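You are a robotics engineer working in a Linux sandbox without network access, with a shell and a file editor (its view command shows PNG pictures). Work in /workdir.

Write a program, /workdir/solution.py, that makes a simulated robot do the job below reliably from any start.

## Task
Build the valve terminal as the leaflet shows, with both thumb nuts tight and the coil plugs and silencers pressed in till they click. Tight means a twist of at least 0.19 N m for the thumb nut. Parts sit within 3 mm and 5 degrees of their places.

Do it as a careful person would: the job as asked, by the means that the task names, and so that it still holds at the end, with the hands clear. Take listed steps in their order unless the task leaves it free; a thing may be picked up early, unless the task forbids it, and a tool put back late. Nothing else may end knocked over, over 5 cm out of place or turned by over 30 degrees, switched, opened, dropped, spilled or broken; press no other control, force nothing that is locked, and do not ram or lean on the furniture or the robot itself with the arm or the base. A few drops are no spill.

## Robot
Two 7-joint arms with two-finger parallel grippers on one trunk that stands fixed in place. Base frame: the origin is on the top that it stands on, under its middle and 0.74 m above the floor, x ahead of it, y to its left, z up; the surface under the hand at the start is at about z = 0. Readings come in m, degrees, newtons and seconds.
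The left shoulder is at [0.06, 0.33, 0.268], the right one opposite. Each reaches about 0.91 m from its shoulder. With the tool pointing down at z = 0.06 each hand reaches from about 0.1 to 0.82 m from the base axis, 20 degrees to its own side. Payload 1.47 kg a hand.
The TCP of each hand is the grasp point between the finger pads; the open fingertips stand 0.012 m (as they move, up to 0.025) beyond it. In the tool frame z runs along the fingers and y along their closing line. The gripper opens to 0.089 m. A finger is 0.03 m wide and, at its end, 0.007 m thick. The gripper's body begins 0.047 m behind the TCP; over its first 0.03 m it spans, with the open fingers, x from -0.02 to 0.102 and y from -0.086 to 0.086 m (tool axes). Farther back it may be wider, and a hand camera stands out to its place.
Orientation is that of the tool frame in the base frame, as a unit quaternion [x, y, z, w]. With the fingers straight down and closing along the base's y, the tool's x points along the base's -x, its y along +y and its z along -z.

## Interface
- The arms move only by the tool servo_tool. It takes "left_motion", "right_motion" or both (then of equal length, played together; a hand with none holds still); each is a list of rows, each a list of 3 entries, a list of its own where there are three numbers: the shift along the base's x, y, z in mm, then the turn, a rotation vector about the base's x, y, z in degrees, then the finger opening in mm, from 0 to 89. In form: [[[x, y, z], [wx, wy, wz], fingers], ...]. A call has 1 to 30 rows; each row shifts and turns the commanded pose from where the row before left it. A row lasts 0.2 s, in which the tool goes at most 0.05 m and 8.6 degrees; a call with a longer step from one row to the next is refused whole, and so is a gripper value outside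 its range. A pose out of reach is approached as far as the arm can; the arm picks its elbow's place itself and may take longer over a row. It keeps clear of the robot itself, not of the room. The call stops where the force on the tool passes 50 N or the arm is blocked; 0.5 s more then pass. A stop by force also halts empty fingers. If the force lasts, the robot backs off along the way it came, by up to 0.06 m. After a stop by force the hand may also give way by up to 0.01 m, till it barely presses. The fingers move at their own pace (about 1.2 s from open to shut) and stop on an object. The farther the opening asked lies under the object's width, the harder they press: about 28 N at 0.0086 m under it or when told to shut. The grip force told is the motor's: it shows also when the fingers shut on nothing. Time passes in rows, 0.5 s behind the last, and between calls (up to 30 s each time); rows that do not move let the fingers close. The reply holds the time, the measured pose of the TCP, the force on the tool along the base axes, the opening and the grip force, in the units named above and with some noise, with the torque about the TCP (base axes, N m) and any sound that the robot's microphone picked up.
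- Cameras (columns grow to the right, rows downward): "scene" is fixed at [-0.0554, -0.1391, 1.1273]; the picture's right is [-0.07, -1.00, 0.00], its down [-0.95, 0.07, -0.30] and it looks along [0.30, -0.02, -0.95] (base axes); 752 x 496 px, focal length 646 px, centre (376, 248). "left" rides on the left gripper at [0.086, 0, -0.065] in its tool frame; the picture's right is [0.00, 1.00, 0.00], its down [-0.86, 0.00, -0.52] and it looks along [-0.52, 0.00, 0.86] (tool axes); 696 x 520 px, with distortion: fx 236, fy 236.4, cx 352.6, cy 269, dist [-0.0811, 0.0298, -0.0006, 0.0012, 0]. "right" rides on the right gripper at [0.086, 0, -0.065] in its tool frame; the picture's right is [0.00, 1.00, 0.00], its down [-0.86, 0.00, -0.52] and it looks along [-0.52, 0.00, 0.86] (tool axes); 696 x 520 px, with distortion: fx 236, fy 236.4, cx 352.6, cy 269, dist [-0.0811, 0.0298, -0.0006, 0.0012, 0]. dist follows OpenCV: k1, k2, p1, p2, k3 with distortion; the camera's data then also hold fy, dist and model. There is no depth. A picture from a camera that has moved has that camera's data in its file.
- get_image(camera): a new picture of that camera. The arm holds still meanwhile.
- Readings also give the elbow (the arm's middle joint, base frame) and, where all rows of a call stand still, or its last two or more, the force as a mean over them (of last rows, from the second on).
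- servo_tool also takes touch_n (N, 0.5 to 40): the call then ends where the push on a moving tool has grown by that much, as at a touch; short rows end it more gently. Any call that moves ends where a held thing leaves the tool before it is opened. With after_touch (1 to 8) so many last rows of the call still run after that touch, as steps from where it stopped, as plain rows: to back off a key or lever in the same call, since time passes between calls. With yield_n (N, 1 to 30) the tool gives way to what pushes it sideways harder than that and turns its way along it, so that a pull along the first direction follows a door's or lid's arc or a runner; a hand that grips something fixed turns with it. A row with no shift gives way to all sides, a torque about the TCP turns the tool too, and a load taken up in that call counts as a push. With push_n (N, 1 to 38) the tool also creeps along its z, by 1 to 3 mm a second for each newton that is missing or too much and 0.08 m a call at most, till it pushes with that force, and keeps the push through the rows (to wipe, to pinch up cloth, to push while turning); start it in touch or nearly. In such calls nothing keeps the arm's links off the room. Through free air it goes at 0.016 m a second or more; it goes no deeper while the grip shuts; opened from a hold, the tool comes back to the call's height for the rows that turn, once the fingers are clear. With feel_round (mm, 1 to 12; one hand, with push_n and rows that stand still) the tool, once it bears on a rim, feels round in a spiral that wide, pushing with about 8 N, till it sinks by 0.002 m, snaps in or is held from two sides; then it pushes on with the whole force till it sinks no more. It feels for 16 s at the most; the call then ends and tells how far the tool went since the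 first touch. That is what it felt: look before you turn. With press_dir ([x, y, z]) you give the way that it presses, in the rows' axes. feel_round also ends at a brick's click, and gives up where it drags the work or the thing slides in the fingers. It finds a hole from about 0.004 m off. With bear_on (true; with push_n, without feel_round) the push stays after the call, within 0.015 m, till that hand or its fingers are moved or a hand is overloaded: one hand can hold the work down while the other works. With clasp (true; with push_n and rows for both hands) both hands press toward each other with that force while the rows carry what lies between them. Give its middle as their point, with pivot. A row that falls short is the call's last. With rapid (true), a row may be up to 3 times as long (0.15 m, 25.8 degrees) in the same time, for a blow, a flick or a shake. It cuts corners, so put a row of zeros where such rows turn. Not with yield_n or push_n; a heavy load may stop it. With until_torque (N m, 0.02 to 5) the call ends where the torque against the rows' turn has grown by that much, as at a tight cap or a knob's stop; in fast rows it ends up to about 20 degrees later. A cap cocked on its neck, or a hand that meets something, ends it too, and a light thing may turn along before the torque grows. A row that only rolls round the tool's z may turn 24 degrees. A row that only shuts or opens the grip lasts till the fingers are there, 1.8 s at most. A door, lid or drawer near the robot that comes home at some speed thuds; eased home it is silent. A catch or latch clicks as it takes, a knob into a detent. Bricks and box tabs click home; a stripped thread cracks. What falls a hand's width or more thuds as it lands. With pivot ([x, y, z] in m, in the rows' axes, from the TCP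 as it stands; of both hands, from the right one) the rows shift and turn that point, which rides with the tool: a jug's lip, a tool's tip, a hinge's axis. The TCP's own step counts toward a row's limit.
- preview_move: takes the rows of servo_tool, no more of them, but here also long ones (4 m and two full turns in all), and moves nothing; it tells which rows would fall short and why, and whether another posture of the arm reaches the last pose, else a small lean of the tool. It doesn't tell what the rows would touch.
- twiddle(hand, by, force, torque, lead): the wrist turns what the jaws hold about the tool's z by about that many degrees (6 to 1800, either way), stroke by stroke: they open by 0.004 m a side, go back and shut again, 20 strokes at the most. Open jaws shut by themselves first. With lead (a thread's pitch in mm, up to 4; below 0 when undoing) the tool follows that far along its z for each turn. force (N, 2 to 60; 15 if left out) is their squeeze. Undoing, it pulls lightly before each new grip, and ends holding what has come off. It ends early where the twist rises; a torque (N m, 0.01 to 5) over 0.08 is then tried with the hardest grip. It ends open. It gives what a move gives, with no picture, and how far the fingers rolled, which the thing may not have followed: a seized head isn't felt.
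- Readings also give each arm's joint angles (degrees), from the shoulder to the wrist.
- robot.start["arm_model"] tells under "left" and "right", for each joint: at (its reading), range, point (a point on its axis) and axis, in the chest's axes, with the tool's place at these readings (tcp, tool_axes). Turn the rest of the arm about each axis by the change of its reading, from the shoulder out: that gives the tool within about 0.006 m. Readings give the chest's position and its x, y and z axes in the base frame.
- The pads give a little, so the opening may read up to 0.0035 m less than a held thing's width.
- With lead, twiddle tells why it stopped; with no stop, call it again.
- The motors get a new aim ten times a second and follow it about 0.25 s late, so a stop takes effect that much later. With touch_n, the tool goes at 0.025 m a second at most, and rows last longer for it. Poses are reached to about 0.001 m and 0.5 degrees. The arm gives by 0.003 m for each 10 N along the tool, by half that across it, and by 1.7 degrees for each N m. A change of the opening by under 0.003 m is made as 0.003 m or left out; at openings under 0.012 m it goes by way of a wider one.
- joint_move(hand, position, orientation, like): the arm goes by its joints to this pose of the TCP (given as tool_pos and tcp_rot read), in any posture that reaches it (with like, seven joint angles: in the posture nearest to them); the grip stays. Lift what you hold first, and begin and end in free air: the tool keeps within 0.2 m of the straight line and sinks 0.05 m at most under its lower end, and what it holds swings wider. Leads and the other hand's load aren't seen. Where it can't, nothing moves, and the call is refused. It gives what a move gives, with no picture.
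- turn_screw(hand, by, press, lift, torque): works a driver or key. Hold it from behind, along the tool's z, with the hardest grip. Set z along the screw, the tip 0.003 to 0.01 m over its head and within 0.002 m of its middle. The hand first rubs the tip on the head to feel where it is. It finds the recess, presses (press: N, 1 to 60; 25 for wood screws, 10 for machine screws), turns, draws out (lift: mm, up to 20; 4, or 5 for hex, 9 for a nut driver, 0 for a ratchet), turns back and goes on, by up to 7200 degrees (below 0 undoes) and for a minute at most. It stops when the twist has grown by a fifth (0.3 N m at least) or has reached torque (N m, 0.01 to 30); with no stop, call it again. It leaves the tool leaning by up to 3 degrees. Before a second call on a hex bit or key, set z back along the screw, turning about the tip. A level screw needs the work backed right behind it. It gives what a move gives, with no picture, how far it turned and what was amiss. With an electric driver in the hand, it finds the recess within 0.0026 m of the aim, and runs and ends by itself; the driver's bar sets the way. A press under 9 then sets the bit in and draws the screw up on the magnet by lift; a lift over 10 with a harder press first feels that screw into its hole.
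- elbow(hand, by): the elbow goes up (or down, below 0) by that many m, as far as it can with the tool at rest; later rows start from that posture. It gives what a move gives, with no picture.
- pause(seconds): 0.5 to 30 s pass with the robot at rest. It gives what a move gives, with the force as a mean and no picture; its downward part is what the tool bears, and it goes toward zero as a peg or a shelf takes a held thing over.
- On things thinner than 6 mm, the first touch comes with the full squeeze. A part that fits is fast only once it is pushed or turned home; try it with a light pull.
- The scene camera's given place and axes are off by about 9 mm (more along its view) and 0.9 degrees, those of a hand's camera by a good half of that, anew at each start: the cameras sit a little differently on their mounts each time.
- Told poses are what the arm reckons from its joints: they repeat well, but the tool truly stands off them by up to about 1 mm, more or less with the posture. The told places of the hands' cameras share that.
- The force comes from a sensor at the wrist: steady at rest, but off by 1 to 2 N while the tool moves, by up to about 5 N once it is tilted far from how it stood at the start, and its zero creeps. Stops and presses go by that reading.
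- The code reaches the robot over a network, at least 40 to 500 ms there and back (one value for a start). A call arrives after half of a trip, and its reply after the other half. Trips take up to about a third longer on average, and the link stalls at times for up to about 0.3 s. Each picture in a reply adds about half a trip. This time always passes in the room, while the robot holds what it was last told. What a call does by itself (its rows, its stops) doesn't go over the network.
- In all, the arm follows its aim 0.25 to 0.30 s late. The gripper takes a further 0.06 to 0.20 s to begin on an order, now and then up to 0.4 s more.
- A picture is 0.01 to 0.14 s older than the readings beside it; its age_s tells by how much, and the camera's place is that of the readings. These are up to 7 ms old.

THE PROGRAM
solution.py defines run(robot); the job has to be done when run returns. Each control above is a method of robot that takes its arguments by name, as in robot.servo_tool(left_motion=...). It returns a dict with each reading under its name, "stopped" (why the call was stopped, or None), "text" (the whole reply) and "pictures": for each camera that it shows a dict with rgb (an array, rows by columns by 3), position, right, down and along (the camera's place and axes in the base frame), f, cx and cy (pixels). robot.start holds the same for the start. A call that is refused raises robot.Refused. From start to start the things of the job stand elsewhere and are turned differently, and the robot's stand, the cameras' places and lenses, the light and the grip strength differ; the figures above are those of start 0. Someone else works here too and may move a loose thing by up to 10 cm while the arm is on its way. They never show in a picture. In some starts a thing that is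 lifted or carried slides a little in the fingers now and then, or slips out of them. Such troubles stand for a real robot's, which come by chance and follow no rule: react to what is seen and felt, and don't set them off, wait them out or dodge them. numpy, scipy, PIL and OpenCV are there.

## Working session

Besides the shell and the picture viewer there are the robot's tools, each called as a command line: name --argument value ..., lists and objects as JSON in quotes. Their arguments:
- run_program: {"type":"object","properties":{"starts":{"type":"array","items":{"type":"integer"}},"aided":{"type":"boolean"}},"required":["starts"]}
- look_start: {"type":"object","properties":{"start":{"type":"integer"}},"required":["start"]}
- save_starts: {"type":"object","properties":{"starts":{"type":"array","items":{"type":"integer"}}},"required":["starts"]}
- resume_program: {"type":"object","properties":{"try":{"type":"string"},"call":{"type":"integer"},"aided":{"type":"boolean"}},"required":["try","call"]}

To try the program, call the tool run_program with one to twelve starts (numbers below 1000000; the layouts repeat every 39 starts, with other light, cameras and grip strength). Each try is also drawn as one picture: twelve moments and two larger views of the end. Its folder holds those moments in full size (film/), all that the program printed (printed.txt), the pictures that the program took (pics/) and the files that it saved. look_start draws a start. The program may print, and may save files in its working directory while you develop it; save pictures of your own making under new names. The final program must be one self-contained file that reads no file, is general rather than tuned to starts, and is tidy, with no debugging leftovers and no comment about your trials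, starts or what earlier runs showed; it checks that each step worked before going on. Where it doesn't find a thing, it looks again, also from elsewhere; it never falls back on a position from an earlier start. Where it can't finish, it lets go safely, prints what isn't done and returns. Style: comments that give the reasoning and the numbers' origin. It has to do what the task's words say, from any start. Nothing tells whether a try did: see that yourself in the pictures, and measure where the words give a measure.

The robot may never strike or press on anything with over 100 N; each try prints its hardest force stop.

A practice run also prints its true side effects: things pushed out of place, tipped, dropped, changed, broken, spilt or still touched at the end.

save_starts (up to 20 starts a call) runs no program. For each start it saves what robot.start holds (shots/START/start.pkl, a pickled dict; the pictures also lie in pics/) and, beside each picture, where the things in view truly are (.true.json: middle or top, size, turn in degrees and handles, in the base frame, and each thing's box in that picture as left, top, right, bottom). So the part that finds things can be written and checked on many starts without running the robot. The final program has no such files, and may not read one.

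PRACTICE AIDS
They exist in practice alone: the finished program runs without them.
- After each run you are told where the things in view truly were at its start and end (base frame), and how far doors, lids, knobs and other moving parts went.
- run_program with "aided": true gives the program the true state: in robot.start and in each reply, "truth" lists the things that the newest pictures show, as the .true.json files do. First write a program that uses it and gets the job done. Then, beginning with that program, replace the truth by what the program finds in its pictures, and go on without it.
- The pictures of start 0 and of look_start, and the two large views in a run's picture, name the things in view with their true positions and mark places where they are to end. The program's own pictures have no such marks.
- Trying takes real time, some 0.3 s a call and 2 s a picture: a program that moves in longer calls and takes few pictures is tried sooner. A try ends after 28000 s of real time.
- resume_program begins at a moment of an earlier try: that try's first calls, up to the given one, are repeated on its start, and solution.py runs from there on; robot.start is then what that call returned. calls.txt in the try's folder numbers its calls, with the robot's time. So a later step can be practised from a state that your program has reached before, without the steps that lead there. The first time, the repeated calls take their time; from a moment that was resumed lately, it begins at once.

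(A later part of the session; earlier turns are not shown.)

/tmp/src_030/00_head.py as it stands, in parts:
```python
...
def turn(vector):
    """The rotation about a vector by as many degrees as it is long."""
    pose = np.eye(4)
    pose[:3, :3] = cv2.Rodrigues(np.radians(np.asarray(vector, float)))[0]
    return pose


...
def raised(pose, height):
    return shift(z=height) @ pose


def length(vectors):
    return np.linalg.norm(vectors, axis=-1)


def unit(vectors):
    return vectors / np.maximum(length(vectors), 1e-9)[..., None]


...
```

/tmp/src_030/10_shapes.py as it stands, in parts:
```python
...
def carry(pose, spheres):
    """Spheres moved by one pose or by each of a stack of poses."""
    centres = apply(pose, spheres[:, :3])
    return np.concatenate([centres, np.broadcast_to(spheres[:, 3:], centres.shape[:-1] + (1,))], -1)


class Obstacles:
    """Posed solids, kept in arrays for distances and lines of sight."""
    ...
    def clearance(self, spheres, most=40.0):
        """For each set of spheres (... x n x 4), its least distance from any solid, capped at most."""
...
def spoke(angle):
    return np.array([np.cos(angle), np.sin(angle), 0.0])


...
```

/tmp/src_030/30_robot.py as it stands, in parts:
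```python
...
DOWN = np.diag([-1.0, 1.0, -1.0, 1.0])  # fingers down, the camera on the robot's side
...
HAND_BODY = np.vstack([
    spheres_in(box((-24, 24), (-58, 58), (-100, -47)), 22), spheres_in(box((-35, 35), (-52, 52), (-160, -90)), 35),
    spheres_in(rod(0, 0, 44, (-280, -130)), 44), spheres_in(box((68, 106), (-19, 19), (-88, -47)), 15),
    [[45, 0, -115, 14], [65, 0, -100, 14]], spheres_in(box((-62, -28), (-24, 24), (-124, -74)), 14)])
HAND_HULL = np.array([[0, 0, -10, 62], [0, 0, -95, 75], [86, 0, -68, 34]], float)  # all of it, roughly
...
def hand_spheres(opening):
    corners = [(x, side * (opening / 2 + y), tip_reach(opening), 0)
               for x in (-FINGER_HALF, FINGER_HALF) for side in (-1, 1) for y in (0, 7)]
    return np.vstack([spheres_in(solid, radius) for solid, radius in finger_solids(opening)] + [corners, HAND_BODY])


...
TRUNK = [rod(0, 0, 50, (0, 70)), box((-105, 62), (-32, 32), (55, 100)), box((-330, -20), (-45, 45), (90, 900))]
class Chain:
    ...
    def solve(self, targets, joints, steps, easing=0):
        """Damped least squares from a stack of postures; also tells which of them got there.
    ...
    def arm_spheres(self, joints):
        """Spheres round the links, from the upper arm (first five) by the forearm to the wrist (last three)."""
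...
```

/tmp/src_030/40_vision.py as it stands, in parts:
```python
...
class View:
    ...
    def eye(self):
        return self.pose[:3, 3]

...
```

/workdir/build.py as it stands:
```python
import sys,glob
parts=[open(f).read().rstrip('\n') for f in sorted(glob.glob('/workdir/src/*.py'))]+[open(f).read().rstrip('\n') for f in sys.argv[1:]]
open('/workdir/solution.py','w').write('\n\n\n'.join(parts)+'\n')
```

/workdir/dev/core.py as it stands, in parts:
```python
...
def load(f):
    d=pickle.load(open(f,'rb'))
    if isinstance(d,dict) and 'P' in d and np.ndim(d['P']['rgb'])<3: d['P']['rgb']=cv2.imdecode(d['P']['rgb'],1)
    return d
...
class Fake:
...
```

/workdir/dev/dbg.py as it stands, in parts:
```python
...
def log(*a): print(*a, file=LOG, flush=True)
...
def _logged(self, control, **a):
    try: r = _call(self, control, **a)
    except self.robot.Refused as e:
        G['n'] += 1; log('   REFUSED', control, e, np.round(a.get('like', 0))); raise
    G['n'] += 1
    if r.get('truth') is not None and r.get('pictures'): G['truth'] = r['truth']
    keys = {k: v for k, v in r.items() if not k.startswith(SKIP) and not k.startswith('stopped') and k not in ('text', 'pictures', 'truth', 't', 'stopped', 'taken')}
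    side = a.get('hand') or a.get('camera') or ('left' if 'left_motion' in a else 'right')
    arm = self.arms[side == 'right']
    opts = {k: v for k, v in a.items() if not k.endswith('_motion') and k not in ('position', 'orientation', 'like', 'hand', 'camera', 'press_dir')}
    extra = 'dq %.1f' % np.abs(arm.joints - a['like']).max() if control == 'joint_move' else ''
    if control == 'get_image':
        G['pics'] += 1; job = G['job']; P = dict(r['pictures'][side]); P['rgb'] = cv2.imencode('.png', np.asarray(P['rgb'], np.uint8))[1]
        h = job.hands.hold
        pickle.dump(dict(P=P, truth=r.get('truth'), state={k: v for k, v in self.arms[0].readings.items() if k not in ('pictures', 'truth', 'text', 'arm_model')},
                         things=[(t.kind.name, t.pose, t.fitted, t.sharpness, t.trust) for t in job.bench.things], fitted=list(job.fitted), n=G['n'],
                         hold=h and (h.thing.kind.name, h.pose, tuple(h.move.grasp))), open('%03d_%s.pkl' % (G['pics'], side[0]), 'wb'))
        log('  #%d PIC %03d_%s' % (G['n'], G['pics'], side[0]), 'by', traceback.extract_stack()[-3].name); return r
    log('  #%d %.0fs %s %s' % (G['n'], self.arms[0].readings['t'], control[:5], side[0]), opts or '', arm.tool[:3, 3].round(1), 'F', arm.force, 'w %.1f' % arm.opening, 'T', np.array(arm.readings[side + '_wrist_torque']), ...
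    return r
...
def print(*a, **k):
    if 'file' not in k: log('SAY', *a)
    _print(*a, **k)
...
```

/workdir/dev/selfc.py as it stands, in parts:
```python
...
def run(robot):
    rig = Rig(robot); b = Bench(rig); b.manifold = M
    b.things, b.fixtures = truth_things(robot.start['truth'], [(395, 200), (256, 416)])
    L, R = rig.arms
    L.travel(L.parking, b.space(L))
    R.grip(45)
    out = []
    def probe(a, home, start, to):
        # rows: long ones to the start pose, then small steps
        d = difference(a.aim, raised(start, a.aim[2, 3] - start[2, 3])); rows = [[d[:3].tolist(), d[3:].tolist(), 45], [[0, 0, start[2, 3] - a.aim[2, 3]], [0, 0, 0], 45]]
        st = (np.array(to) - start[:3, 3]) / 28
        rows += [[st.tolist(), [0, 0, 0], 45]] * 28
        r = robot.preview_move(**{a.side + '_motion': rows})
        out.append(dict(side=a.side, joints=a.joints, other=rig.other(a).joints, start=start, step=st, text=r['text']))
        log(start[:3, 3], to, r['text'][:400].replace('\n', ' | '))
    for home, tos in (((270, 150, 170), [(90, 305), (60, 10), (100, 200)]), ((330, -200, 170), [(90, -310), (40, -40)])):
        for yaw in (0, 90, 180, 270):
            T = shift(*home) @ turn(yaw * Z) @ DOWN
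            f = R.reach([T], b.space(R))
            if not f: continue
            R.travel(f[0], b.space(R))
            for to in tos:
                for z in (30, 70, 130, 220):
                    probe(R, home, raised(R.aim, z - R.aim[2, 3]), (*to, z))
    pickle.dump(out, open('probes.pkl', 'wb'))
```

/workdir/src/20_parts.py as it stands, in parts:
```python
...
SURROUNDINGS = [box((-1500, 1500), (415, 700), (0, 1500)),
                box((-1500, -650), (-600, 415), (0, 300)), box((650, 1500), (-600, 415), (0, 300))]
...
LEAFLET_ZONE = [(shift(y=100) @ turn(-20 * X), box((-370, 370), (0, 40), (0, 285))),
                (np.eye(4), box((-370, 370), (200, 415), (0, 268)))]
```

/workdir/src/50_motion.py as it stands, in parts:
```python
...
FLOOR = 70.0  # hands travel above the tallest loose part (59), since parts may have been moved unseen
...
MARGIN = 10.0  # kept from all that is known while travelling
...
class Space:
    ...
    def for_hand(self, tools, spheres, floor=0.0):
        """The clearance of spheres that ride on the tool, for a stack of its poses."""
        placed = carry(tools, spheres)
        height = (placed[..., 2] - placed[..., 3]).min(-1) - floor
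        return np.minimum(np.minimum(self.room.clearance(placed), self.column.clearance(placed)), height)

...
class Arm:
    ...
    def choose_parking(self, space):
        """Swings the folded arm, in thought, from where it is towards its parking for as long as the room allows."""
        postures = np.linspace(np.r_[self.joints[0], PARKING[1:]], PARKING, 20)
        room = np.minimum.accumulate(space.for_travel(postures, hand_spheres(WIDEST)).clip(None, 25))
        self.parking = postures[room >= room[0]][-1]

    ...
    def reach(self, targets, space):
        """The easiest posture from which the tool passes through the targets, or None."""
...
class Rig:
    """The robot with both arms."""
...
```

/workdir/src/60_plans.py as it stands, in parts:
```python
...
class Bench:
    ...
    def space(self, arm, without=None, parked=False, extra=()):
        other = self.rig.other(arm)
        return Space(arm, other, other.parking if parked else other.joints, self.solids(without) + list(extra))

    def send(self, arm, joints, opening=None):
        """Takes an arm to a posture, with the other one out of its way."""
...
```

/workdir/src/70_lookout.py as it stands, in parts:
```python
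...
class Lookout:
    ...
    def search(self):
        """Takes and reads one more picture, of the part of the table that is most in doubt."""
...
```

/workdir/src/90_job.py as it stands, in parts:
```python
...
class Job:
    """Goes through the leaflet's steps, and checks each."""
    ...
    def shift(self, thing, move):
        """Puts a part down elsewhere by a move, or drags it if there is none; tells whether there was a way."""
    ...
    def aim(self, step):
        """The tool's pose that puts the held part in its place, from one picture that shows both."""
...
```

```bash
cd /workdir; export OMP_NUM_THREADS=1; cat > dev/x_probe.py <<'E'


def run(robot):
    job = Job(robot); rig, b = job.rig, job.bench
    b.manifold = shift(300, 70.5, 0) @ turn([0, 0, -90])
    b.fixtures = [(b.manifold, s) for s in SURROUNDINGS] + [(b.manifold @ p, s) for p, s in LEAFLET_ZONE]
    L, R = rig.arms
    for a in rig.arms: a.choose_parking(b.space(a, parked=True))
    rng = np.random.default_rng(int(np.asarray(robot.start['pictures']['scene']['rgb'], np.int64).sum()))
    out = []; t0 = time.time(); S = R.chain.shoulder * (1, 1, 0); n = 0
    for bearing in np.linspace(-110, 110, 400):
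        if time.time() - t0 > 1300: break
        if n > (bearing + 110) / 220 * 45: continue
        lean = rng.choice([0, 0, 30, 30, 45, 45, 55])
        way = bearing + 180 + rng.uniform(-110, 110) if lean else rng.uniform(0, 360)
        T = shift(*(S + rng.uniform(185, 235) * spoke(np.radians(bearing)) + 115 * Z)) @ turn(way * Z) @ turn(-lean * Y) @ turn(rng.choice([0, 180] if lean > 30 else [0, 180, 90, 270]) * Z) @ DOWN
        sp = b.space(R, parked=True)
        if sp.for_hand(T[None], hand_spheres(30), FLOOR - MARGIN)[0] < 30 and sp.for_hand(T[None], hand_spheres(30), FLOOR - MARGIN)[0] < 12: continue
        if sp.column.clearance(carry(T, hand_spheres(30))) < 39: continue
        f = R.reach([T], sp)
        if not f or f.cost > 45: continue
        try: b.send(R, f.joints, 30)
        except Setback as e: log('setback', e); continue
        n += 1
        for z, opening in [(25, 30), (60, 30), (100, 30), (160, 30), (100, 0), (100, 80)]:
            step = unit((S - R.tool[:3, 3]) * (1, 1, 0)) * 6
            rows = [[[0, 0, z - R.aim[2, 3]], [0, 0, 0], opening]] + [[step.tolist(), [0, 0, 0], opening]] * 29
            t1 = time.time(); r = robot.preview_move(right_motion=rows)
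            out.append(dict(joints=R.joints, other=L.joints, aim=R.aim, z=z, opening=opening, step=step, text=r['text']))
            log(round(bearing), lean, z, opening, '%.1fs' % (time.time() - t1), r['text'][:400].replace('\n', ' | '))
        pickle.dump(out, open('probes.pkl', 'wb'))
    print(n, len(out), time.time() - t0)
E
python build.py dev/dbg.py dev/x_probe.py; python -c "import solution"
```

```text
(no output)
```

run_program --starts '[2,41,119]' --aided true

```text
start 2: the program ran to its end; ended at 237 s after 387 calls; force stops 0; side effects: none; picture: runs/031_start2/film.png
truly, at the start (base frame, m): solenoid valve middle [0.256, 0.549, 0.03], turned 166.0 degrees; solenoid valve middle [0.23, 0.259, 0.03], turned -152.0 degrees; solenoid valve middle [0.336, 0.418, 0.03], turned -169.0 degrees; solenoid valve middle [0.374, 0.152, 0.03], turned 118.0 degrees; blanking block middle [0.398, 0.445, 0.015], turned -15.0 degrees; clamp bar middle [0.228, 0.06, 0.005], turned -95.0 degrees; thumb nut middle [0.334, -0.217, 0.009], turned -83.0 degrees; thumb nut middle [0.169, -0.023, 0.009], turned 47.0 degrees; silencer middle [0.136, -0.08, 0.008], turned 139.0 degrees; silencer middle [0.178, -0.22, 0.008], turned 54.0 degrees; coil plug middle [0.171, 0.15, 0.009], turned -20.0 degrees; coil plug middle [0.273, -0.213, 0.009], turned -163.0 degrees; coil plug middle [0.274, -0.154, 0.009], turned 110.0 degrees; coil plug middle [0.381, -0.09, 0.009], turned -110.0 degrees; leaflet middle [0.559, 0.151, 0.133], turned -95.0 degrees; silencer holder middle [0.395, -0.22, 0.009], turned -90.0 degrees
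truly, at the end (base frame, m): solenoid valve middle [0.256, 0.549, 0.03], turned 166.0 degrees; solenoid valve middle [0.23, 0.259, 0.03], turned -152.0 degrees; solenoid valve middle [0.336, 0.418, 0.03], turned -169.0 degrees; solenoid valve middle [0.374, 0.152, 0.03], turned 118.0 degrees; blanking block middle [0.398, 0.445, 0.015], turned -15.0 degrees; clamp bar middle [0.228, 0.06, 0.005], turned -95.0 degrees; thumb nut middle [0.334, -0.217, 0.009], turned -83.0 degrees; silencer middle [0.178, -0.22, 0.008], turned 54.0 degrees; coil plug middle [0.171, 0.15, 0.009], turned -20.0 degrees; coil plug middle [0.273, -0.213, 0.009], turned -163.0 degrees; coil plug middle [0.274, -0.154, 0.009], turned 110.0 degrees; coil plug middle [0.381, -0.09, 0.009], turned -110.0 degrees; silencer holder middle [0.395, -0.22, 0.009], turned -90.0 degrees
45 270 474.09382486343384

start 41: the program ran to its end; ended at 317 s after 405 calls; force stops 0; side effects: none; picture: runs/031_start41/film.png
truly, at the start (base frame, m): solenoid valve middle [0.256, 0.549, 0.03], turned 166.0 degrees; solenoid valve middle [0.23, 0.259, 0.03], turned -152.0 degrees; solenoid valve middle [0.336, 0.418, 0.03], turned -169.0 degrees; solenoid valve middle [0.374, 0.152, 0.03], turned 118.0 degrees; blanking block middle [0.398, 0.445, 0.015], turned -15.0 degrees; clamp bar middle [0.228, 0.06, 0.005], turned -95.0 degrees; thumb nut middle [0.334, -0.217, 0.009], turned -83.0 degrees; thumb nut middle [0.169, -0.023, 0.009], turned 47.0 degrees; silencer middle [0.136, -0.08, 0.008], turned 139.0 degrees; silencer middle [0.178, -0.22, 0.008], turned 54.0 degrees; coil plug middle [0.17, 0.15, 0.009], turned -20.0 degrees; coil plug middle [0.273, -0.213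, 0.009], turned -163.0 degrees; coil plug middle [0.274, -0.154, 0.009], turned 110.0 degrees; coil plug middle [0.381, -0.09, 0.009], turned -110.0 degrees; leaflet middle [0.559, 0.151, 0.133], turned -95.0 degrees; silencer holder middle [0.395, -0.22, 0.009], turned -90.0 degrees
truly, at the end (base frame, m): solenoid valve middle [0.256, 0.549, 0.03], turned 166.0 degrees; solenoid valve middle [0.23, 0.259, 0.03], turned -152.0 degrees; solenoid valve middle [0.336, 0.418, 0.03], turned -169.0 degrees; solenoid valve middle [0.374, 0.152, 0.03], turned 118.0 degrees; blanking block middle [0.398, 0.445, 0.015], turned -15.0 degrees; clamp bar middle [0.228, 0.06, 0.005], turned -95.0 degrees; thumb nut middle [0.334, -0.217, 0.009], turned -83.0 degrees; thumb nut middle [0.169, -0.023, 0.009], turned 47.0 degrees; silencer middle [0.136, -0.08, 0.008], turned 139.0 degrees; silencer middle [0.178, -0.22, 0.008], turned 54.0 degrees; coil plug middle [0.17, 0.15, 0.009], turned -20.0 degrees; coil plug middle [0.273, -0.213, 0.009], turned -163.0 degrees; coil plug middle [0.274, -0.154, 0.009], turned 110.0 degrees; coil plug middle [0.381, -0.09, 0.009], turned -110.0 degrees; silencer holder middle [0.395, -0.22, 0.009], turned -90.0 degrees
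46 276 547.0378923416138

start 119: the program ran to its end; ended at 203 s after 364 calls; force stops 0; side effects: none; picture: runs/031_start119/film.png
truly, at the start (base frame, m): solenoid valve middle [0.256, 0.549, 0.03], turned 166.0 degrees; solenoid valve middle [0.23, 0.259, 0.03], turned -152.0 degrees; solenoid valve middle [0.336, 0.418, 0.03], turned -169.0 degrees; solenoid valve middle [0.374, 0.152, 0.03], turned 118.0 degrees; blanking block middle [0.398, 0.445, 0.015], turned -15.0 degrees; clamp bar middle [0.228, 0.06, 0.005], turned -95.0 degrees; thumb nut middle [0.334, -0.217, 0.009], turned -83.0 degrees; thumb nut middle [0.169, -0.023, 0.009], turned 47.0 degrees; silencer middle [0.136, -0.08, 0.008], turned 139.0 degrees; silencer middle [0.178, -0.22, 0.008], turned 54.0 degrees; coil plug middle [0.17, 0.15, 0.009], turned -20.0 degrees; coil plug middle [0.273, -0.213, 0.009], turned -163.0 degrees; coil plug middle [0.274, -0.154, 0.009], turned 110.0 degrees; coil plug middle [0.381, -0.09, 0.009], turned -110.0 degrees; silencer holder middle [0.395, -0.22, 0.009], turned -90.0 degrees; leaflet middle [0.559, 0.151, 0.133], turned -95.0 degrees
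truly, at the end (base frame, m): solenoid valve middle [0.256, 0.549, 0.03], turned 166.0 degrees; solenoid valve middle [0.23, 0.259, 0.03], turned -152.0 degrees; solenoid valve middle [0.336, 0.418, 0.03], turned -169.0 degrees; solenoid valve middle [0.374, 0.152, 0.03], turned 118.0 degrees; blanking block middle [0.398, 0.445, 0.015], turned -15.0 degrees; clamp bar middle [0.228, 0.06, 0.005], turned -95.0 degrees; thumb nut middle [0.334, -0.217, 0.009], turned -83.0 degrees; thumb nut middle [0.169, -0.023, 0.009], turned 47.0 degrees; silencer middle [0.136, -0.08, 0.008], turned 139.0 degrees; silencer middle [0.178, -0.22, 0.008], turned 54.0 degrees; coil plug middle [0.17, 0.15, 0.009], turned -20.0 degrees; coil plug middle [0.273, -0.213, 0.009], turned -163.0 degrees; coil plug middle [0.274, -0.154, 0.009], turned 110.0 degrees; coil plug middle [0.381, -0.09, 0.009], turned -110.0 degrees; silencer holder middle [0.395, -0.22, 0.009], turned -90.0 degrees
45 270 445.3527901172638
```

```bash
cd /workdir; export OMP_NUM_THREADS=1; cat > dev/t68.py <<'E'
from core import *
import re
D=[]
for d in sorted(glob.glob('runs/031_*')):
    rig=Rig(Fake(load(d+'/start.pkl'))); a=rig.arms[1]
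    for k,p in enumerate(pickle.load(open(d+'/probes.pkl','rb'))):
        m=re.search(r"\(row (\d+): ([^;]*); short by ([\d.]+) m and ([\d.]+)",p['text'])
        if not m: D.append(dict(p,why='none',k=(d[-3:],k//6))); continue
        row=int(m[1]); short=1000*float(m[3])
        if row==1: D.append(dict(p,why='row1 '+m[2],k=(d[-3:],k//6))); continue
        T0=raised(p['aim'],p['z']-p['aim'][2,3]); far=6*(row-1)-short
        q=p['joints'][None]
        for s in np.linspace(0,1,4)[1:]: q=a.chain.solve(raised(p['aim'],s*(p['z']-p['aim'][2,3])),q,4)[0]
        for s in np.linspace(0,1,6)[1:]: T=shift(*(unit(p['step'])*far*s))@T0; q=a.chain.solve(T,q,4)[0]
        D.append(dict(p,why=m[2],T=T,q=q[0],short=short,row=row,k=(d[-3:],k//6),deg=float(m[4])))
pickle.dump(D,open('/tmp/probe.pkl','wb'))
print(Counter(x['why'] for x in D))
col=Obstacles((np.eye(4),s) for s in a.chain.column); tr=Obstacles((np.eye(4),s) for s in TRUNK)
def feats(x):
    H=hand_spheres(x['opening']); n=len(H)-len(HAND_BODY); P=carry(x['T'],H); L=a.chain.arm_spheres(x['q'][None])[0]; hull=carry(x['T'],HAND_HULL)
    own=length(L[:5,None,:3]-hull[None,:,:3])-L[:5,None,3]-hull[None,:,3]
    return np.round([col.clearance(P[:n],150),col.clearance(P[n:],150),col.clearance(L[5:],150),min(tr.clearance(P,150),tr.clearance(L,150)),own.min(),x['q'][3]]).astype(int)
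if __name__=='__main__':
  for k,g in itertools.groupby(D,key=lambda x:x['k']):
    g=list(g)
    if k[1]%3: continue
    T=g[0]['aim']; u=unit(g[0]['step']); E=np.array([u,np.cross(Z,u),Z])
    print(k[1],'z',(E@T[:3,2]).round(1),'x',(E@T[:3,0]).round(1),' | '.join('%d %d %d q%d s%d'%(*feats(x)[[0,1,2,5]],x['short']) if 'T' in x else x['why'][:6] for x in g))
E
python dev/t68.py
```

```text
Counter({"the arm would meet the robot's body": 713, 'joint 2, 4 at its end (1 is at the shoulder)': 93, 'joint 4 at its end (1 is at the shoulder)': 6, 'joint 4, 7 at its end (1 is at the shoulder)': 3, "row1 the arm would meet the robot's body": 1})
0 z [-0.2  0.7 -0.7] x [ 0.2 -0.7 -0.7] 26 32 -26 q178 s8 | 26 32 -34 q179 s8 | 18 25 -17 q179 s6 | 15 5 4 q175 s4 | 33 25 -17 q179 s6 | -7 25 -17 q179 s6
3 z [-0.2  0.7 -0.7] x [ 0.2 -0.7 -0.7] 26 32 -26 q178 s3 | 26 32 -34 q179 s3 | 20 26 -17 q179 s3 | 15 5 4 q175 s5 | 35 26 -17 q179 s3 | -5 26 -17 q179 s3
6 z [-0. -0. -1.] x [ 0.3 -1.   0. ] 60 60 -42 q182 s6 | 48 46 -59 q185 s6 | 23 16 -56 q185 s5 | 5 2 -10 q176 s3 | 37 16 -56 q185 s5 | 1 16 -56 q185 s5
9 z [ 0.2  0.5 -0.9] x [-0.9  0.4 -0. ] 12 20 -44 q183 s8 | 22 19 -27 q182 s6 | 22 14 -18 q179 s6 | 1 -3 21 q172 s6 | 24 14 -18 q179 s6 | 19 14 -18 q179 s6
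12 z [-0.  0. -1.] x [-0.2 -1.  -0. ] 59 60 -41 q182 s6 | 47 45 -59 q185 s6 | 22 15 -57 q185 s5 | 5 4 -10 q175 s5 | 36 15 -57 q185 s5 | -1 15 -57 q185 s5
15 z [ 0.4  0.2 -0.9] x [-0.5  0.9  0. ] 10 37 -18 q175 s4 | 27 42 -7 q174 s3 | 24 32 10 q171 s6 | 0 15 46 q166 s6 | 35 32 10 q171 s6 | 9 32 10 q171 s6
18 z [-0.   0.5 -0.9] x [1. 0. 0.] 97 22 -23 q177 s8 | 94 18 -22 q178 s4 | 97 13 -3 q176 s5 | 73 -11 24 q171 s3 | 97 13 -3 q176 s5 | 95 13 -3 q176 s5
21 z [ 0.5  0.2 -0.9] x [-0.4  0.9  0. ] 14 41 -13 q175 s6 | 31 46 -3 q173 s5 | 30 38 13 q170 s4 | 1 16 46 q165 s5 | 41 38 13 q170 s4 | 15 38 13 q170 s4
24 z [ 0.3 -0.7 -0.7] x [ 0.3 -0.7  0.7] 23 39 12 q170 s8 | 23 37 2 q171 s7 | 22 19 7 q170 s6 | 12 7 27 q167 s6 | 32 19 7 q170 s6 | 10 19 7 q170 s6
27 z [ 0.2  0.5 -0.9] x [-0.4 -0.8 -0.5] 20 31 -39 q180 s7 | 20 31 -23 q180 s7 | 19 24 -5 q177 s6 | 8 6 28 q170 s5 | 29 24 -5 q177 s6 | 10 24 -5 q177 s6
30 z [ 0.5  0.5 -0.7] x [-0.5 -0.5 -0.7] 5 47 24 q168 s5 | 27 57 26 q166 s4 | 23 42 27 q165 s6 | 15 28 47 q162 s4 | 36 42 27 q165 s6 | 9 42 27 q165 s6
33 z [ 0.3 -0.4 -0.9] x [-0.7 -0.7  0. ] 3 25 -37 q180 s9 | 20 30 -20 q178 s8 | 18 22 1 q175 s6 | -3 2 33 q169 s4 | 26 22 1 q175 s6 | 11 22 1 q175 s6
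36 z [ 0.2  0.5 -0.9] x [-0.3 -0.8 -0.5] 13 24 -43 q182 s6 | 10 21 -25 q181 s3 | 8 12 -16 q179 s6 | 8 5 26 q171 s5 | 17 12 -16 q179 s6 | -1 12 -16 q179 s6
39 z [ 0.7  0.  -0.7] x [-0.7 -0.  -0.7] -4 42 25 q167 s9 | 17 58 34 q164 s7 | 10 36 33 q164 s6 | 10 33 57 q160 s6 | 9 36 33 q164 s6 | 25 36 33 q164 s6
42 z [-0.1 -0.7 -0.7] x [ 0.1  0.7 -0.7] 16 27 -17 q176 s6 | 16 27 -26 q177 s6 | 10 21 -13 q177 s5 | 14 7 18 q172 s4 | 24 21 -13 q177 s5 | -12 21 -13 q177 s5
0 z [-0.1 -0.8 -0.6] x [-0.  -0.6  0.8] 25 32 29 q168 s5 | 25 39 14 q169 s5 | 9 24 1 q171 s6 | 14 12 21 q168 s5 | 24 24 1 q171 s6 | -9 24 1 q171 s6
3 z [-0. -0. -1.] x [-0.9 -0.4  0. ] 86 60 -42 q182 s6 | 78 48 -59 q185 s6 | 58 7 -57 q185 s5 | 38 2 -9 q175 s6 | 61 7 -57 q185 s5 | 53 7 -57 q185 s5
6 z [ 0.2  0.7 -0.7] x [-0.2 -0.7 -0.7] 27 43 12 q170 s8 | 24 40 1 q171 s5 | 17 33 4 q171 s3 | 14 12 32 q167 s5 | 29 33 4 q171 s3 | 6 33 4 q171 s3
9 z [-0. -0. -1.] x [-0.1 -1.   0. ] 66 68 -34 q181 s6 | 47 46 -59 q184 s5 | 22 16 -56 q185 s4 | 5 4 -9 q175 s4 | 36 16 -56 q185 s4 | -1 16 -56 q185 s4
12 z [ 0.6  0.4 -0.7] x [-0.6 -0.4 -0.7] 3 57 37 q165 s5 | 28 70 42 q163 s6 | 22 48 41 q162 s6 | 20 44 62 q158 s4 | 30 48 41 q162 s6 | 20 48 41 q162 s6
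15 z [ 0.  0. -1.] x [-0.3  0.9 -0. ] 65 64 -52 q185 s5 | 49 46 -48 q187 s7 | 24 16 -48 q187 s6 | 5 2 -2 q177 s3 | 38 16 -48 q187 s6 | 4 16 -48 q187 s6
18 z [ 0.7 -0.2 -0.7] x [-0.7  0.2 -0.7] 1 55 39 q165 s7 | 27 71 48 q162 s5 | 22 50 48 q161 s6 | 16 42 61 q158 s6 | 26 50 48 q161 s6 | 27 50 48 q161 s6
21 z [ 0.  -0.5 -0.9] x [-0.   0.9 -0.5] 30 40 -43 q181 s8 | 20 31 -29 q183 s4 | 20 30 -22 q180 s4 | 9 7 14 q173 s4 | 35 30 -22 q180 s4 | 0 30 -22 q180 s4
24 z [ 0.5  0.5 -0.7] x [0.5 0.5 0.7] 5 20 30 q167 s8 | 28 31 34 q165 s7 | 25 11 36 q164 s4 | 15 0 48 q161 s6 | 36 11 36 q164 s4 | 15 11 36 q164 s4
27 z [ 0.2  0.8 -0.6] x [0.1 0.6 0.8] 17 35 41 q163 s6 | 17 35 27 q167 s6 | 16 23 21 q167 s5 | 7 10 28 q165 s6 | 27 23 21 q167 s5 | 7 23 21 q167 s5
30 z [ 0.1 -0.5 -0.9] x [ 0.1 -0.9  0.5] 32 43 -39 q180 s4 | 25 36 -26 q181 s3 | 16 27 -20 q180 s6 | 9 8 18 q173 s5 | 30 27 -20 q180 s6 | -2 27 -20 q180 s6
33 z [ 0.5 -0.2 -0.9] x [-0.4 -0.9 -0. ] 4 32 -21 q176 s4 | 21 37 -9 q174 s9 | 18 28 9 q172 s6 | -7 8 45 q166 s4 | 29 28 9 q172 s6 | 3 28 9 q172 s6
36 z [ 0.4  0.3 -0.9] x [-0.7  0.7 -0. ] 2 25 -35 q179 s8 | 20 31 -19 q177 s8 | 18 24 2 q175 s6 | -4 3 36 q169 s4 | 27 24 2 q175 s6 | 9 24 2 q175 s6
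39 z [ 0.1 -0.5 -0.9] x [1.  0.1 0. ] 77 13 -27 q177 s7 | 73 7 -23 q179 s6 | 79 7 -1 q176 s6 | 52 -17 24 q171 s6 | 81 7 -1 q176 s6 | 75 7 -1 q176 s6
42 z [ 0.1 -0.7 -0.7] x [ 0.1 -0.7  0.7] 17 33 3 q172 s4 | 15 30 -6 q173 s7 | 8 17 -1 q173 s5 | 13 11 31 q167 s5 | 19 17 -1 q173 s5 | -2 17 -1 q173 s5
0 z [-0.2  0.7 -0.7] x [-0.2  0.7  0.7] 23 28 -34 q179 s6 | 23 28 -38 q181 s6 | 17 22 -21 q181 s6 | 15 2 -2 q176 s4 | 31 22 -21 q181 s6 | -8 22 -21 q181 s6
3 z [-0.1  0.7 -0.7] x [-0.1  0.7  0.7] 27 36 -15 q176 s3 | 27 36 -25 q177 s3 | 18 27 -14 q177 s6 | 15 8 14 q173 s4 | 33 27 -14 q177 s6 | -5 27 -14 q177 s6
6 z [-0. -0. -1.] x [-0.9 -0.3  0. ] 90 61 -54 q185 s5 | 79 47 -49 q187 s3 | 59 3 -48 q187 s7 | 41 -3 -3 q177 s6 | 63 3 -48 q187 s7 | 58 3 -48 q187 s7
9 z [ 0.4  0.6 -0.7] x [0.4 0.6 0.7] 14 30 31 q166 s6 | 24 28 25 q166 s4 | 23 10 19 q167 s3 | 18 4 37 q163 s4 | 36 10 19 q167 s3 | 5 10 19 q167 s3
12 z [ 0.2  0.5 -0.9] x [0.3 0.8 0.5] 28 40 -35 q179 s5 | 18 30 -24 q181 s6 | 18 25 -10 q178 s6 | 8 6 24 q171 s6 | 30 25 -10 q178 s6 | 6 25 -10 q178 s6
15 z [ 0.2  0.7 -0.7] x [0.2 0.7 0.7] 26 42 12 q170 s4 | 22 38 0 q171 s6 | 12 13 0 q172 s6 | 7 5 24 q168 s6 | 23 13 0 q172 s6 | 3 13 0 q172 s6
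18 z [ 0.4 -0.2 -0.9] x [ 0.8 -0.4  0.5] 23 11 -6 q173 s4 | 35 11 -2 q172 s4 | 30 -5 7 q170 s5 | 25 -16 38 q165 s6 | 38 -5 7 q170 s5 | 29 -5 7 q170 s5
21 z [ 0.  -0.7 -0.7] x [-0.   0.7 -0.7] 27 41 3 q172 s7 | 24 38 -6 q173 s4 | 19 33 -1 q173 s4 | 13 10 28 q169 s4 | 33 33 -1 q173 s4 | 1 33 -1 q173 s4
24 z [ 0.4 -0.3 -0.9] x [-0.5 -0.9  0. ] 11 37 -19 q176 s4 | 29 43 -7 q174 s4 | 25 33 9 q172 s6 | 0 13 45 q166 s4 | 36 33 9 q172 s6 | 11 33 9 q172 s6
27 z [ 0.6  0.4 -0.7] x [-0.6 -0.4 -0.7] 2 55 35 q165 s9 | 27 70 42 q163 s6 | 21 48 41 q162 s6 | 14 39 58 q159 s5 | 29 48 41 q162 s6 | 20 48 41 q162 s6
30 z [ 0.5 -0.  -0.9] x [ 0.9 -0.1  0.5] 29 3 13 q170 s6 | 40 2 12 q169 s5 | 35 -10 17 q168 s6 | 47 -8 53 q160 s6 | 35 -10 17 q168 s6 | 44 -10 17 q168 s6
33 z [ 0.7  0.1 -0.7] x [-0.7 -0.1 -0.7] -1 49 31 q166 s4 | 22 64 40 q163 s7 | 19 46 41 q162 s4 | 9 33 57 q160 s6 | 19 46 41 q162 s4 | 32 46 41 q162 s4
36 z [ 0.4  0.6 -0.7] x [0.4 0.6 0.7] 0 14 55 q163 s5 | 20 25 55 q162 s4 | 55 42 69 q156 s3 | 73 71 90 q148 s3 | 68 42 69 q156 s3 | 38 42 69 q156 s3
39 z [ 0.7 -0.2 -0.7] x [ 0.7 -0.2  0.7] -4 -2 37 q165 s9 | 15 11 44 q162 s5 | 14 -5 47 q161 s4 | 9 -13 57 q158 s4 | 17 -5 47 q161 s4 | 22 -5 47 q161 s4
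42 z [ 0.1 -0.7 -0.7] x [-0.1  0.7 -0.7] 17 32 2 q172 s6 | 15 31 -6 q173 s4 | 6 22 -2 q173 s6 | 11 9 30 q167 s6 | 18 22 -2 q173 s6 | -3 22 -2 q173 s6
45 z [-0.1 -0.7 -0.7] x [ 0.1  0.7 -0.7] 11 23 -19 q177 s6 | 10 22 -28 q178 s5 | 10 22 -13 q177 s5 | 11 5 18 q172 s6 | 25 22 -13 q177 s5 | -11 22 -13 q177 s5
```

```bash
cd /workdir && wc -l src/*.py && cat src/30_robot.py
```

```text
    91 src/00_head.py
   200 src/10_shapes.py
    62 src/20_parts.py
   144 src/30_robot.py
   150 src/40_vision.py
   133 src/45_evidence.py
   266 src/50_motion.py
   109 src/55_grasps.py
   228 src/60_plans.py
    85 src/65_manifold.py
   158 src/68_reading.py
   265 src/70_lookout.py
   188 src/80_handling.py
   337 src/90_job.py
  2416 total
# ---------------------------------------------------------------- the robot's body

DOWN = np.diag([-1.0, 1.0, -1.0, 1.0])  # fingers down, the camera on the robot's side
WIDEST = 89.0
FINGER_HALF = 15.0


def tip_reach(opening):
    """How far the fingertips stand beyond the TCP: they swing on 55 mm links, 12 mm out when open, 25 at most."""
    return np.sqrt(55.0 ** 2 - (opening / 2 - 9.0) ** 2) - 29.8


def finger_solids(opening):
    """Both fingers with their knuckles in the tool frame, each with the sphere size that models it."""
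    tip, inner = tip_reach(opening), opening / 2
    pieces = [(FINGER_HALF, 0, 7, -16, 0, 3.5), (FINGER_HALF + 1, 0, 13, -42, -16, 6.5),
              (18, 0, 20, -60, -40, 10), (12, 15, 50, -76, -52, 12)]
    return [(box((-wide, wide), (side * (inner + near), side * (inner + far)), (tip + back, tip + front)), radius)
            for side in (-1, 1) for wide, near, far, back, front, radius in pieces]


def hand_in_view(tool, opening, grown):
    """The posed solids of a hand that its own camera sees."""
    solids = [solid for solid, _ in finger_solids(opening)] + [box((-26, 26), (-90, 90), (-100, -40))]
    return [(tool, solid._replace(half=solid.half + grown)) for solid in solids]


# The gripper's body and wrist, its camera with the stalk, and the box on its other side.
HAND_BODY = np.vstack([
    spheres_in(box((-24, 24), (-58, 58), (-100, -47)), 22), spheres_in(box((-35, 35), (-52, 52), (-160, -90)), 35),
    spheres_in(rod(0, 0, 44, (-280, -130)), 44), spheres_in(box((68, 106), (-19, 19), (-88, -47)), 15),
    [[45, 0, -115, 14], [65, 0, -100, 14]], spheres_in(box((-62, -28), (-24, 24), (-124, -74)), 14)])


HAND_HULL = np.array([[0, 0, -10, 62], [0, 0, -95, 75], [86, 0, -68, 34]], float)  # all of it, roughly


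@functools.lru_cache
def hand_spheres(opening):
    corners = [(x, side * (opening / 2 + y), tip_reach(opening), 0)
               for x in (-FINGER_HALF, FINGER_HALF) for side in (-1, 1) for y in (0, 7)]
    return np.vstack([spheres_in(solid, radius) for solid, radius in finger_solids(opening)] + [corners, HAND_BODY])


# The trunk: its round foot, the bracket on it, and the room that its mast takes up.
TRUNK = [rod(0, 0, 50, (0, 70)), box((-105, 62), (-32, 32), (55, 100)), box((-330, -20), (-45, 45), (90, 900))]


class Chain:
    """One arm's kinematics, from the model that the robot tells."""

    def __init__(self, model, chest):
        self.rest = np.array(model["at"])
        self.low, self.high = np.array(model["range"]).T
        self.points = apply(chest, 1000 * np.array(model["point"]))
        self.axes = unit(np.array(model["axis"]) @ chest[:3, :3].T)
        self.tool = chest @ frame(*model["tool_axes"], 1000 * np.array(model["tcp"]))
        self.cross = np.cross(np.eye(3), self.axes[:, None])
        self.shoulder = self.points[0]
        x, y, z = self.shoulder
        self.column = [rod(x, y, 66, (0, 16)), rod(x, y, 54, (0, z)), rod(x, y, 72, (z - 55, z + 55)),
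                       box((x - 115, x), (y - 25, y + 25), (0, 50))]

    def links(self, joints):
        """How each of the seven links has moved from its told rest, for a stack of postures."""
        angle = np.radians(joints - self.rest)[..., None, None]
        each = np.zeros(joints.shape + (4, 4))
        each[..., :3, :3] = np.eye(3) + np.sin(angle) * self.cross + (1 - np.cos(angle)) * (self.cross @ self.cross)
        each[..., :3, 3] = self.points - (each[..., :3, :3] @ self.points[..., None])[..., 0]
        each[..., 3, 3] = 1
        for k in range(1, 7):
            each[:, k] = each[:, k - 1] @ each[:, k]
        return each

    def joint_places(self, links):
        return (links[..., :3, :3] @ self.points[..., None])[..., 0] + links[..., :3, 3]

    def tool_poses(self, joints):
        return self.links(joints)[:, 6] @ self.tool

    def solve(self, targets, joints, steps, easing=0):
        """Damped least squares from a stack of postures; also tells which of them got there.

        In the first few steps, as many as easing says, the elbow swings to take joints away from their ends.
        """
        lever = 250.0  # mm that count as much as a radian
        for step in range(steps + 1):
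            links = self.links(joints)
            tool = links[:, 6] @ self.tool
            error = difference(tool, np.broadcast_to(targets, tool.shape))
            arrived = (length(error[:, :3]) < 0.3) & (length(error[:, 3:]) < 0.1)
            if step == steps or (arrived.all() and step >= easing):
                return joints, arrived
            error[:, 3:] = np.radians(error[:, 3:]) * lever
            axes = (links[..., :3, :3] @ self.axes[..., None])[..., 0]
            slope = np.concatenate([np.cross(axes, tool[:, None, :3, 3] - self.joint_places(links)), axes * lever], -1)
            normal = np.swapaxes(slope, 1, 2) @ slope + 60.0 * np.eye(6)
            wish = 0.7 * np.radians(np.clip(joints, self.low + 30, self.high - 30) - joints)[..., None] * (step < easing)
            change = np.degrees(wish + slope @ np.linalg.solve(normal, error[..., None] - np.swapaxes(slope, 1, 2) @ wish))[..., 0]
            joints = joints + change * np.minimum(1, 35 / np.maximum(np.abs(change).max(1), 1e-9))[:, None]

    def postures(self, target):
        """Postures all round the elbow's circle that reach a pose."""
        way = target[:3, 3] - self.shoulder
        bearing = np.degrees(np.arctan2(way[1], way[0]))
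        sense = np.sign(self.axes[0, 2])  # the two arms count their roll joints in opposite senses
        seeds = np.array([[sense * (bearing + swing), -20 - 0.5 * abs(swing), -sense * swing, 135, roll, bend, 0.0]
                          for swing in (-85, -65, -45, -25, -10, 0, 10, 25, 45, 65, 85)
                          for roll, bend in ((-sense * swing, 70), (90, 60), (-90, 60), (180 + sense * swing, -30))])
        tools = self.tool_poses(seeds)
        flange = (self.links(seeds)[:, 6, :3, :3] @ self.axes[6] * tools[:, :3, 2]).sum(1)
        seeds[:, 6] = flange * np.degrees(np.arctan2(tools[:, :3, 1] @ target[:3, 0], tools[:, :3, 0] @ target[:3, 0]))
        joints, arrived = self.solve(target, seeds, 22)
        joints = joints[arrived]
        twin = joints.copy()  # the shoulder reaches the same place bent the other way
        twin[:, [0, 2]] += 180
        twin[:, 1] *= -1
        middle = (self.low + self.high) / 2
        joints = (np.vstack([joints, twin]) - middle + 180) % 360 - 180 + middle
        cramped = joints[np.abs(self.slack(joints)) < 25]
        if len(cramped):
            eased, arrived = self.solve(target, cramped, 12, easing=8)
            joints = np.vstack([joints, eased[arrived]])
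        return joints[self.slack(joints) > 0]

    def slack(self, joints):
        """How far the joint nearest to the end of its range is from it."""
        return np.minimum(joints - self.low, self.high - joints).min(-1)

    def elbow_lean(self, joints):
        """By how many degrees the arm's plane leans from the upright."""
        places = self.joint_places(self.links(joints))
        normal = unit(np.cross(places[:, 3] - self.shoulder, places[:, 5] - self.shoulder))
        return np.degrees(np.arcsin(normal[:, 2]))

    def arm_spheres(self, joints):
        """Spheres round the links, from the upper arm (first five) by the forearm to the wrist (last three)."""
        places = self.joint_places(self.links(joints))
        layout = [(1, 2, 0.45, 62), (1, 2, 0.7, 62), (2, 3, 0.0, 65), (2, 3, 1.0, 85), (3, 4, 0.25, 75),
                  (3, 4, 0.5, 65), (3, 4, 0.75, 65), (3, 4, 1.0, 72)]
        return np.stack([np.column_stack([places[:, a] + part * (places[:, b] - places[:, a]), np.full(len(places), r)])
                         for a, b, part, r in layout], 1)
```

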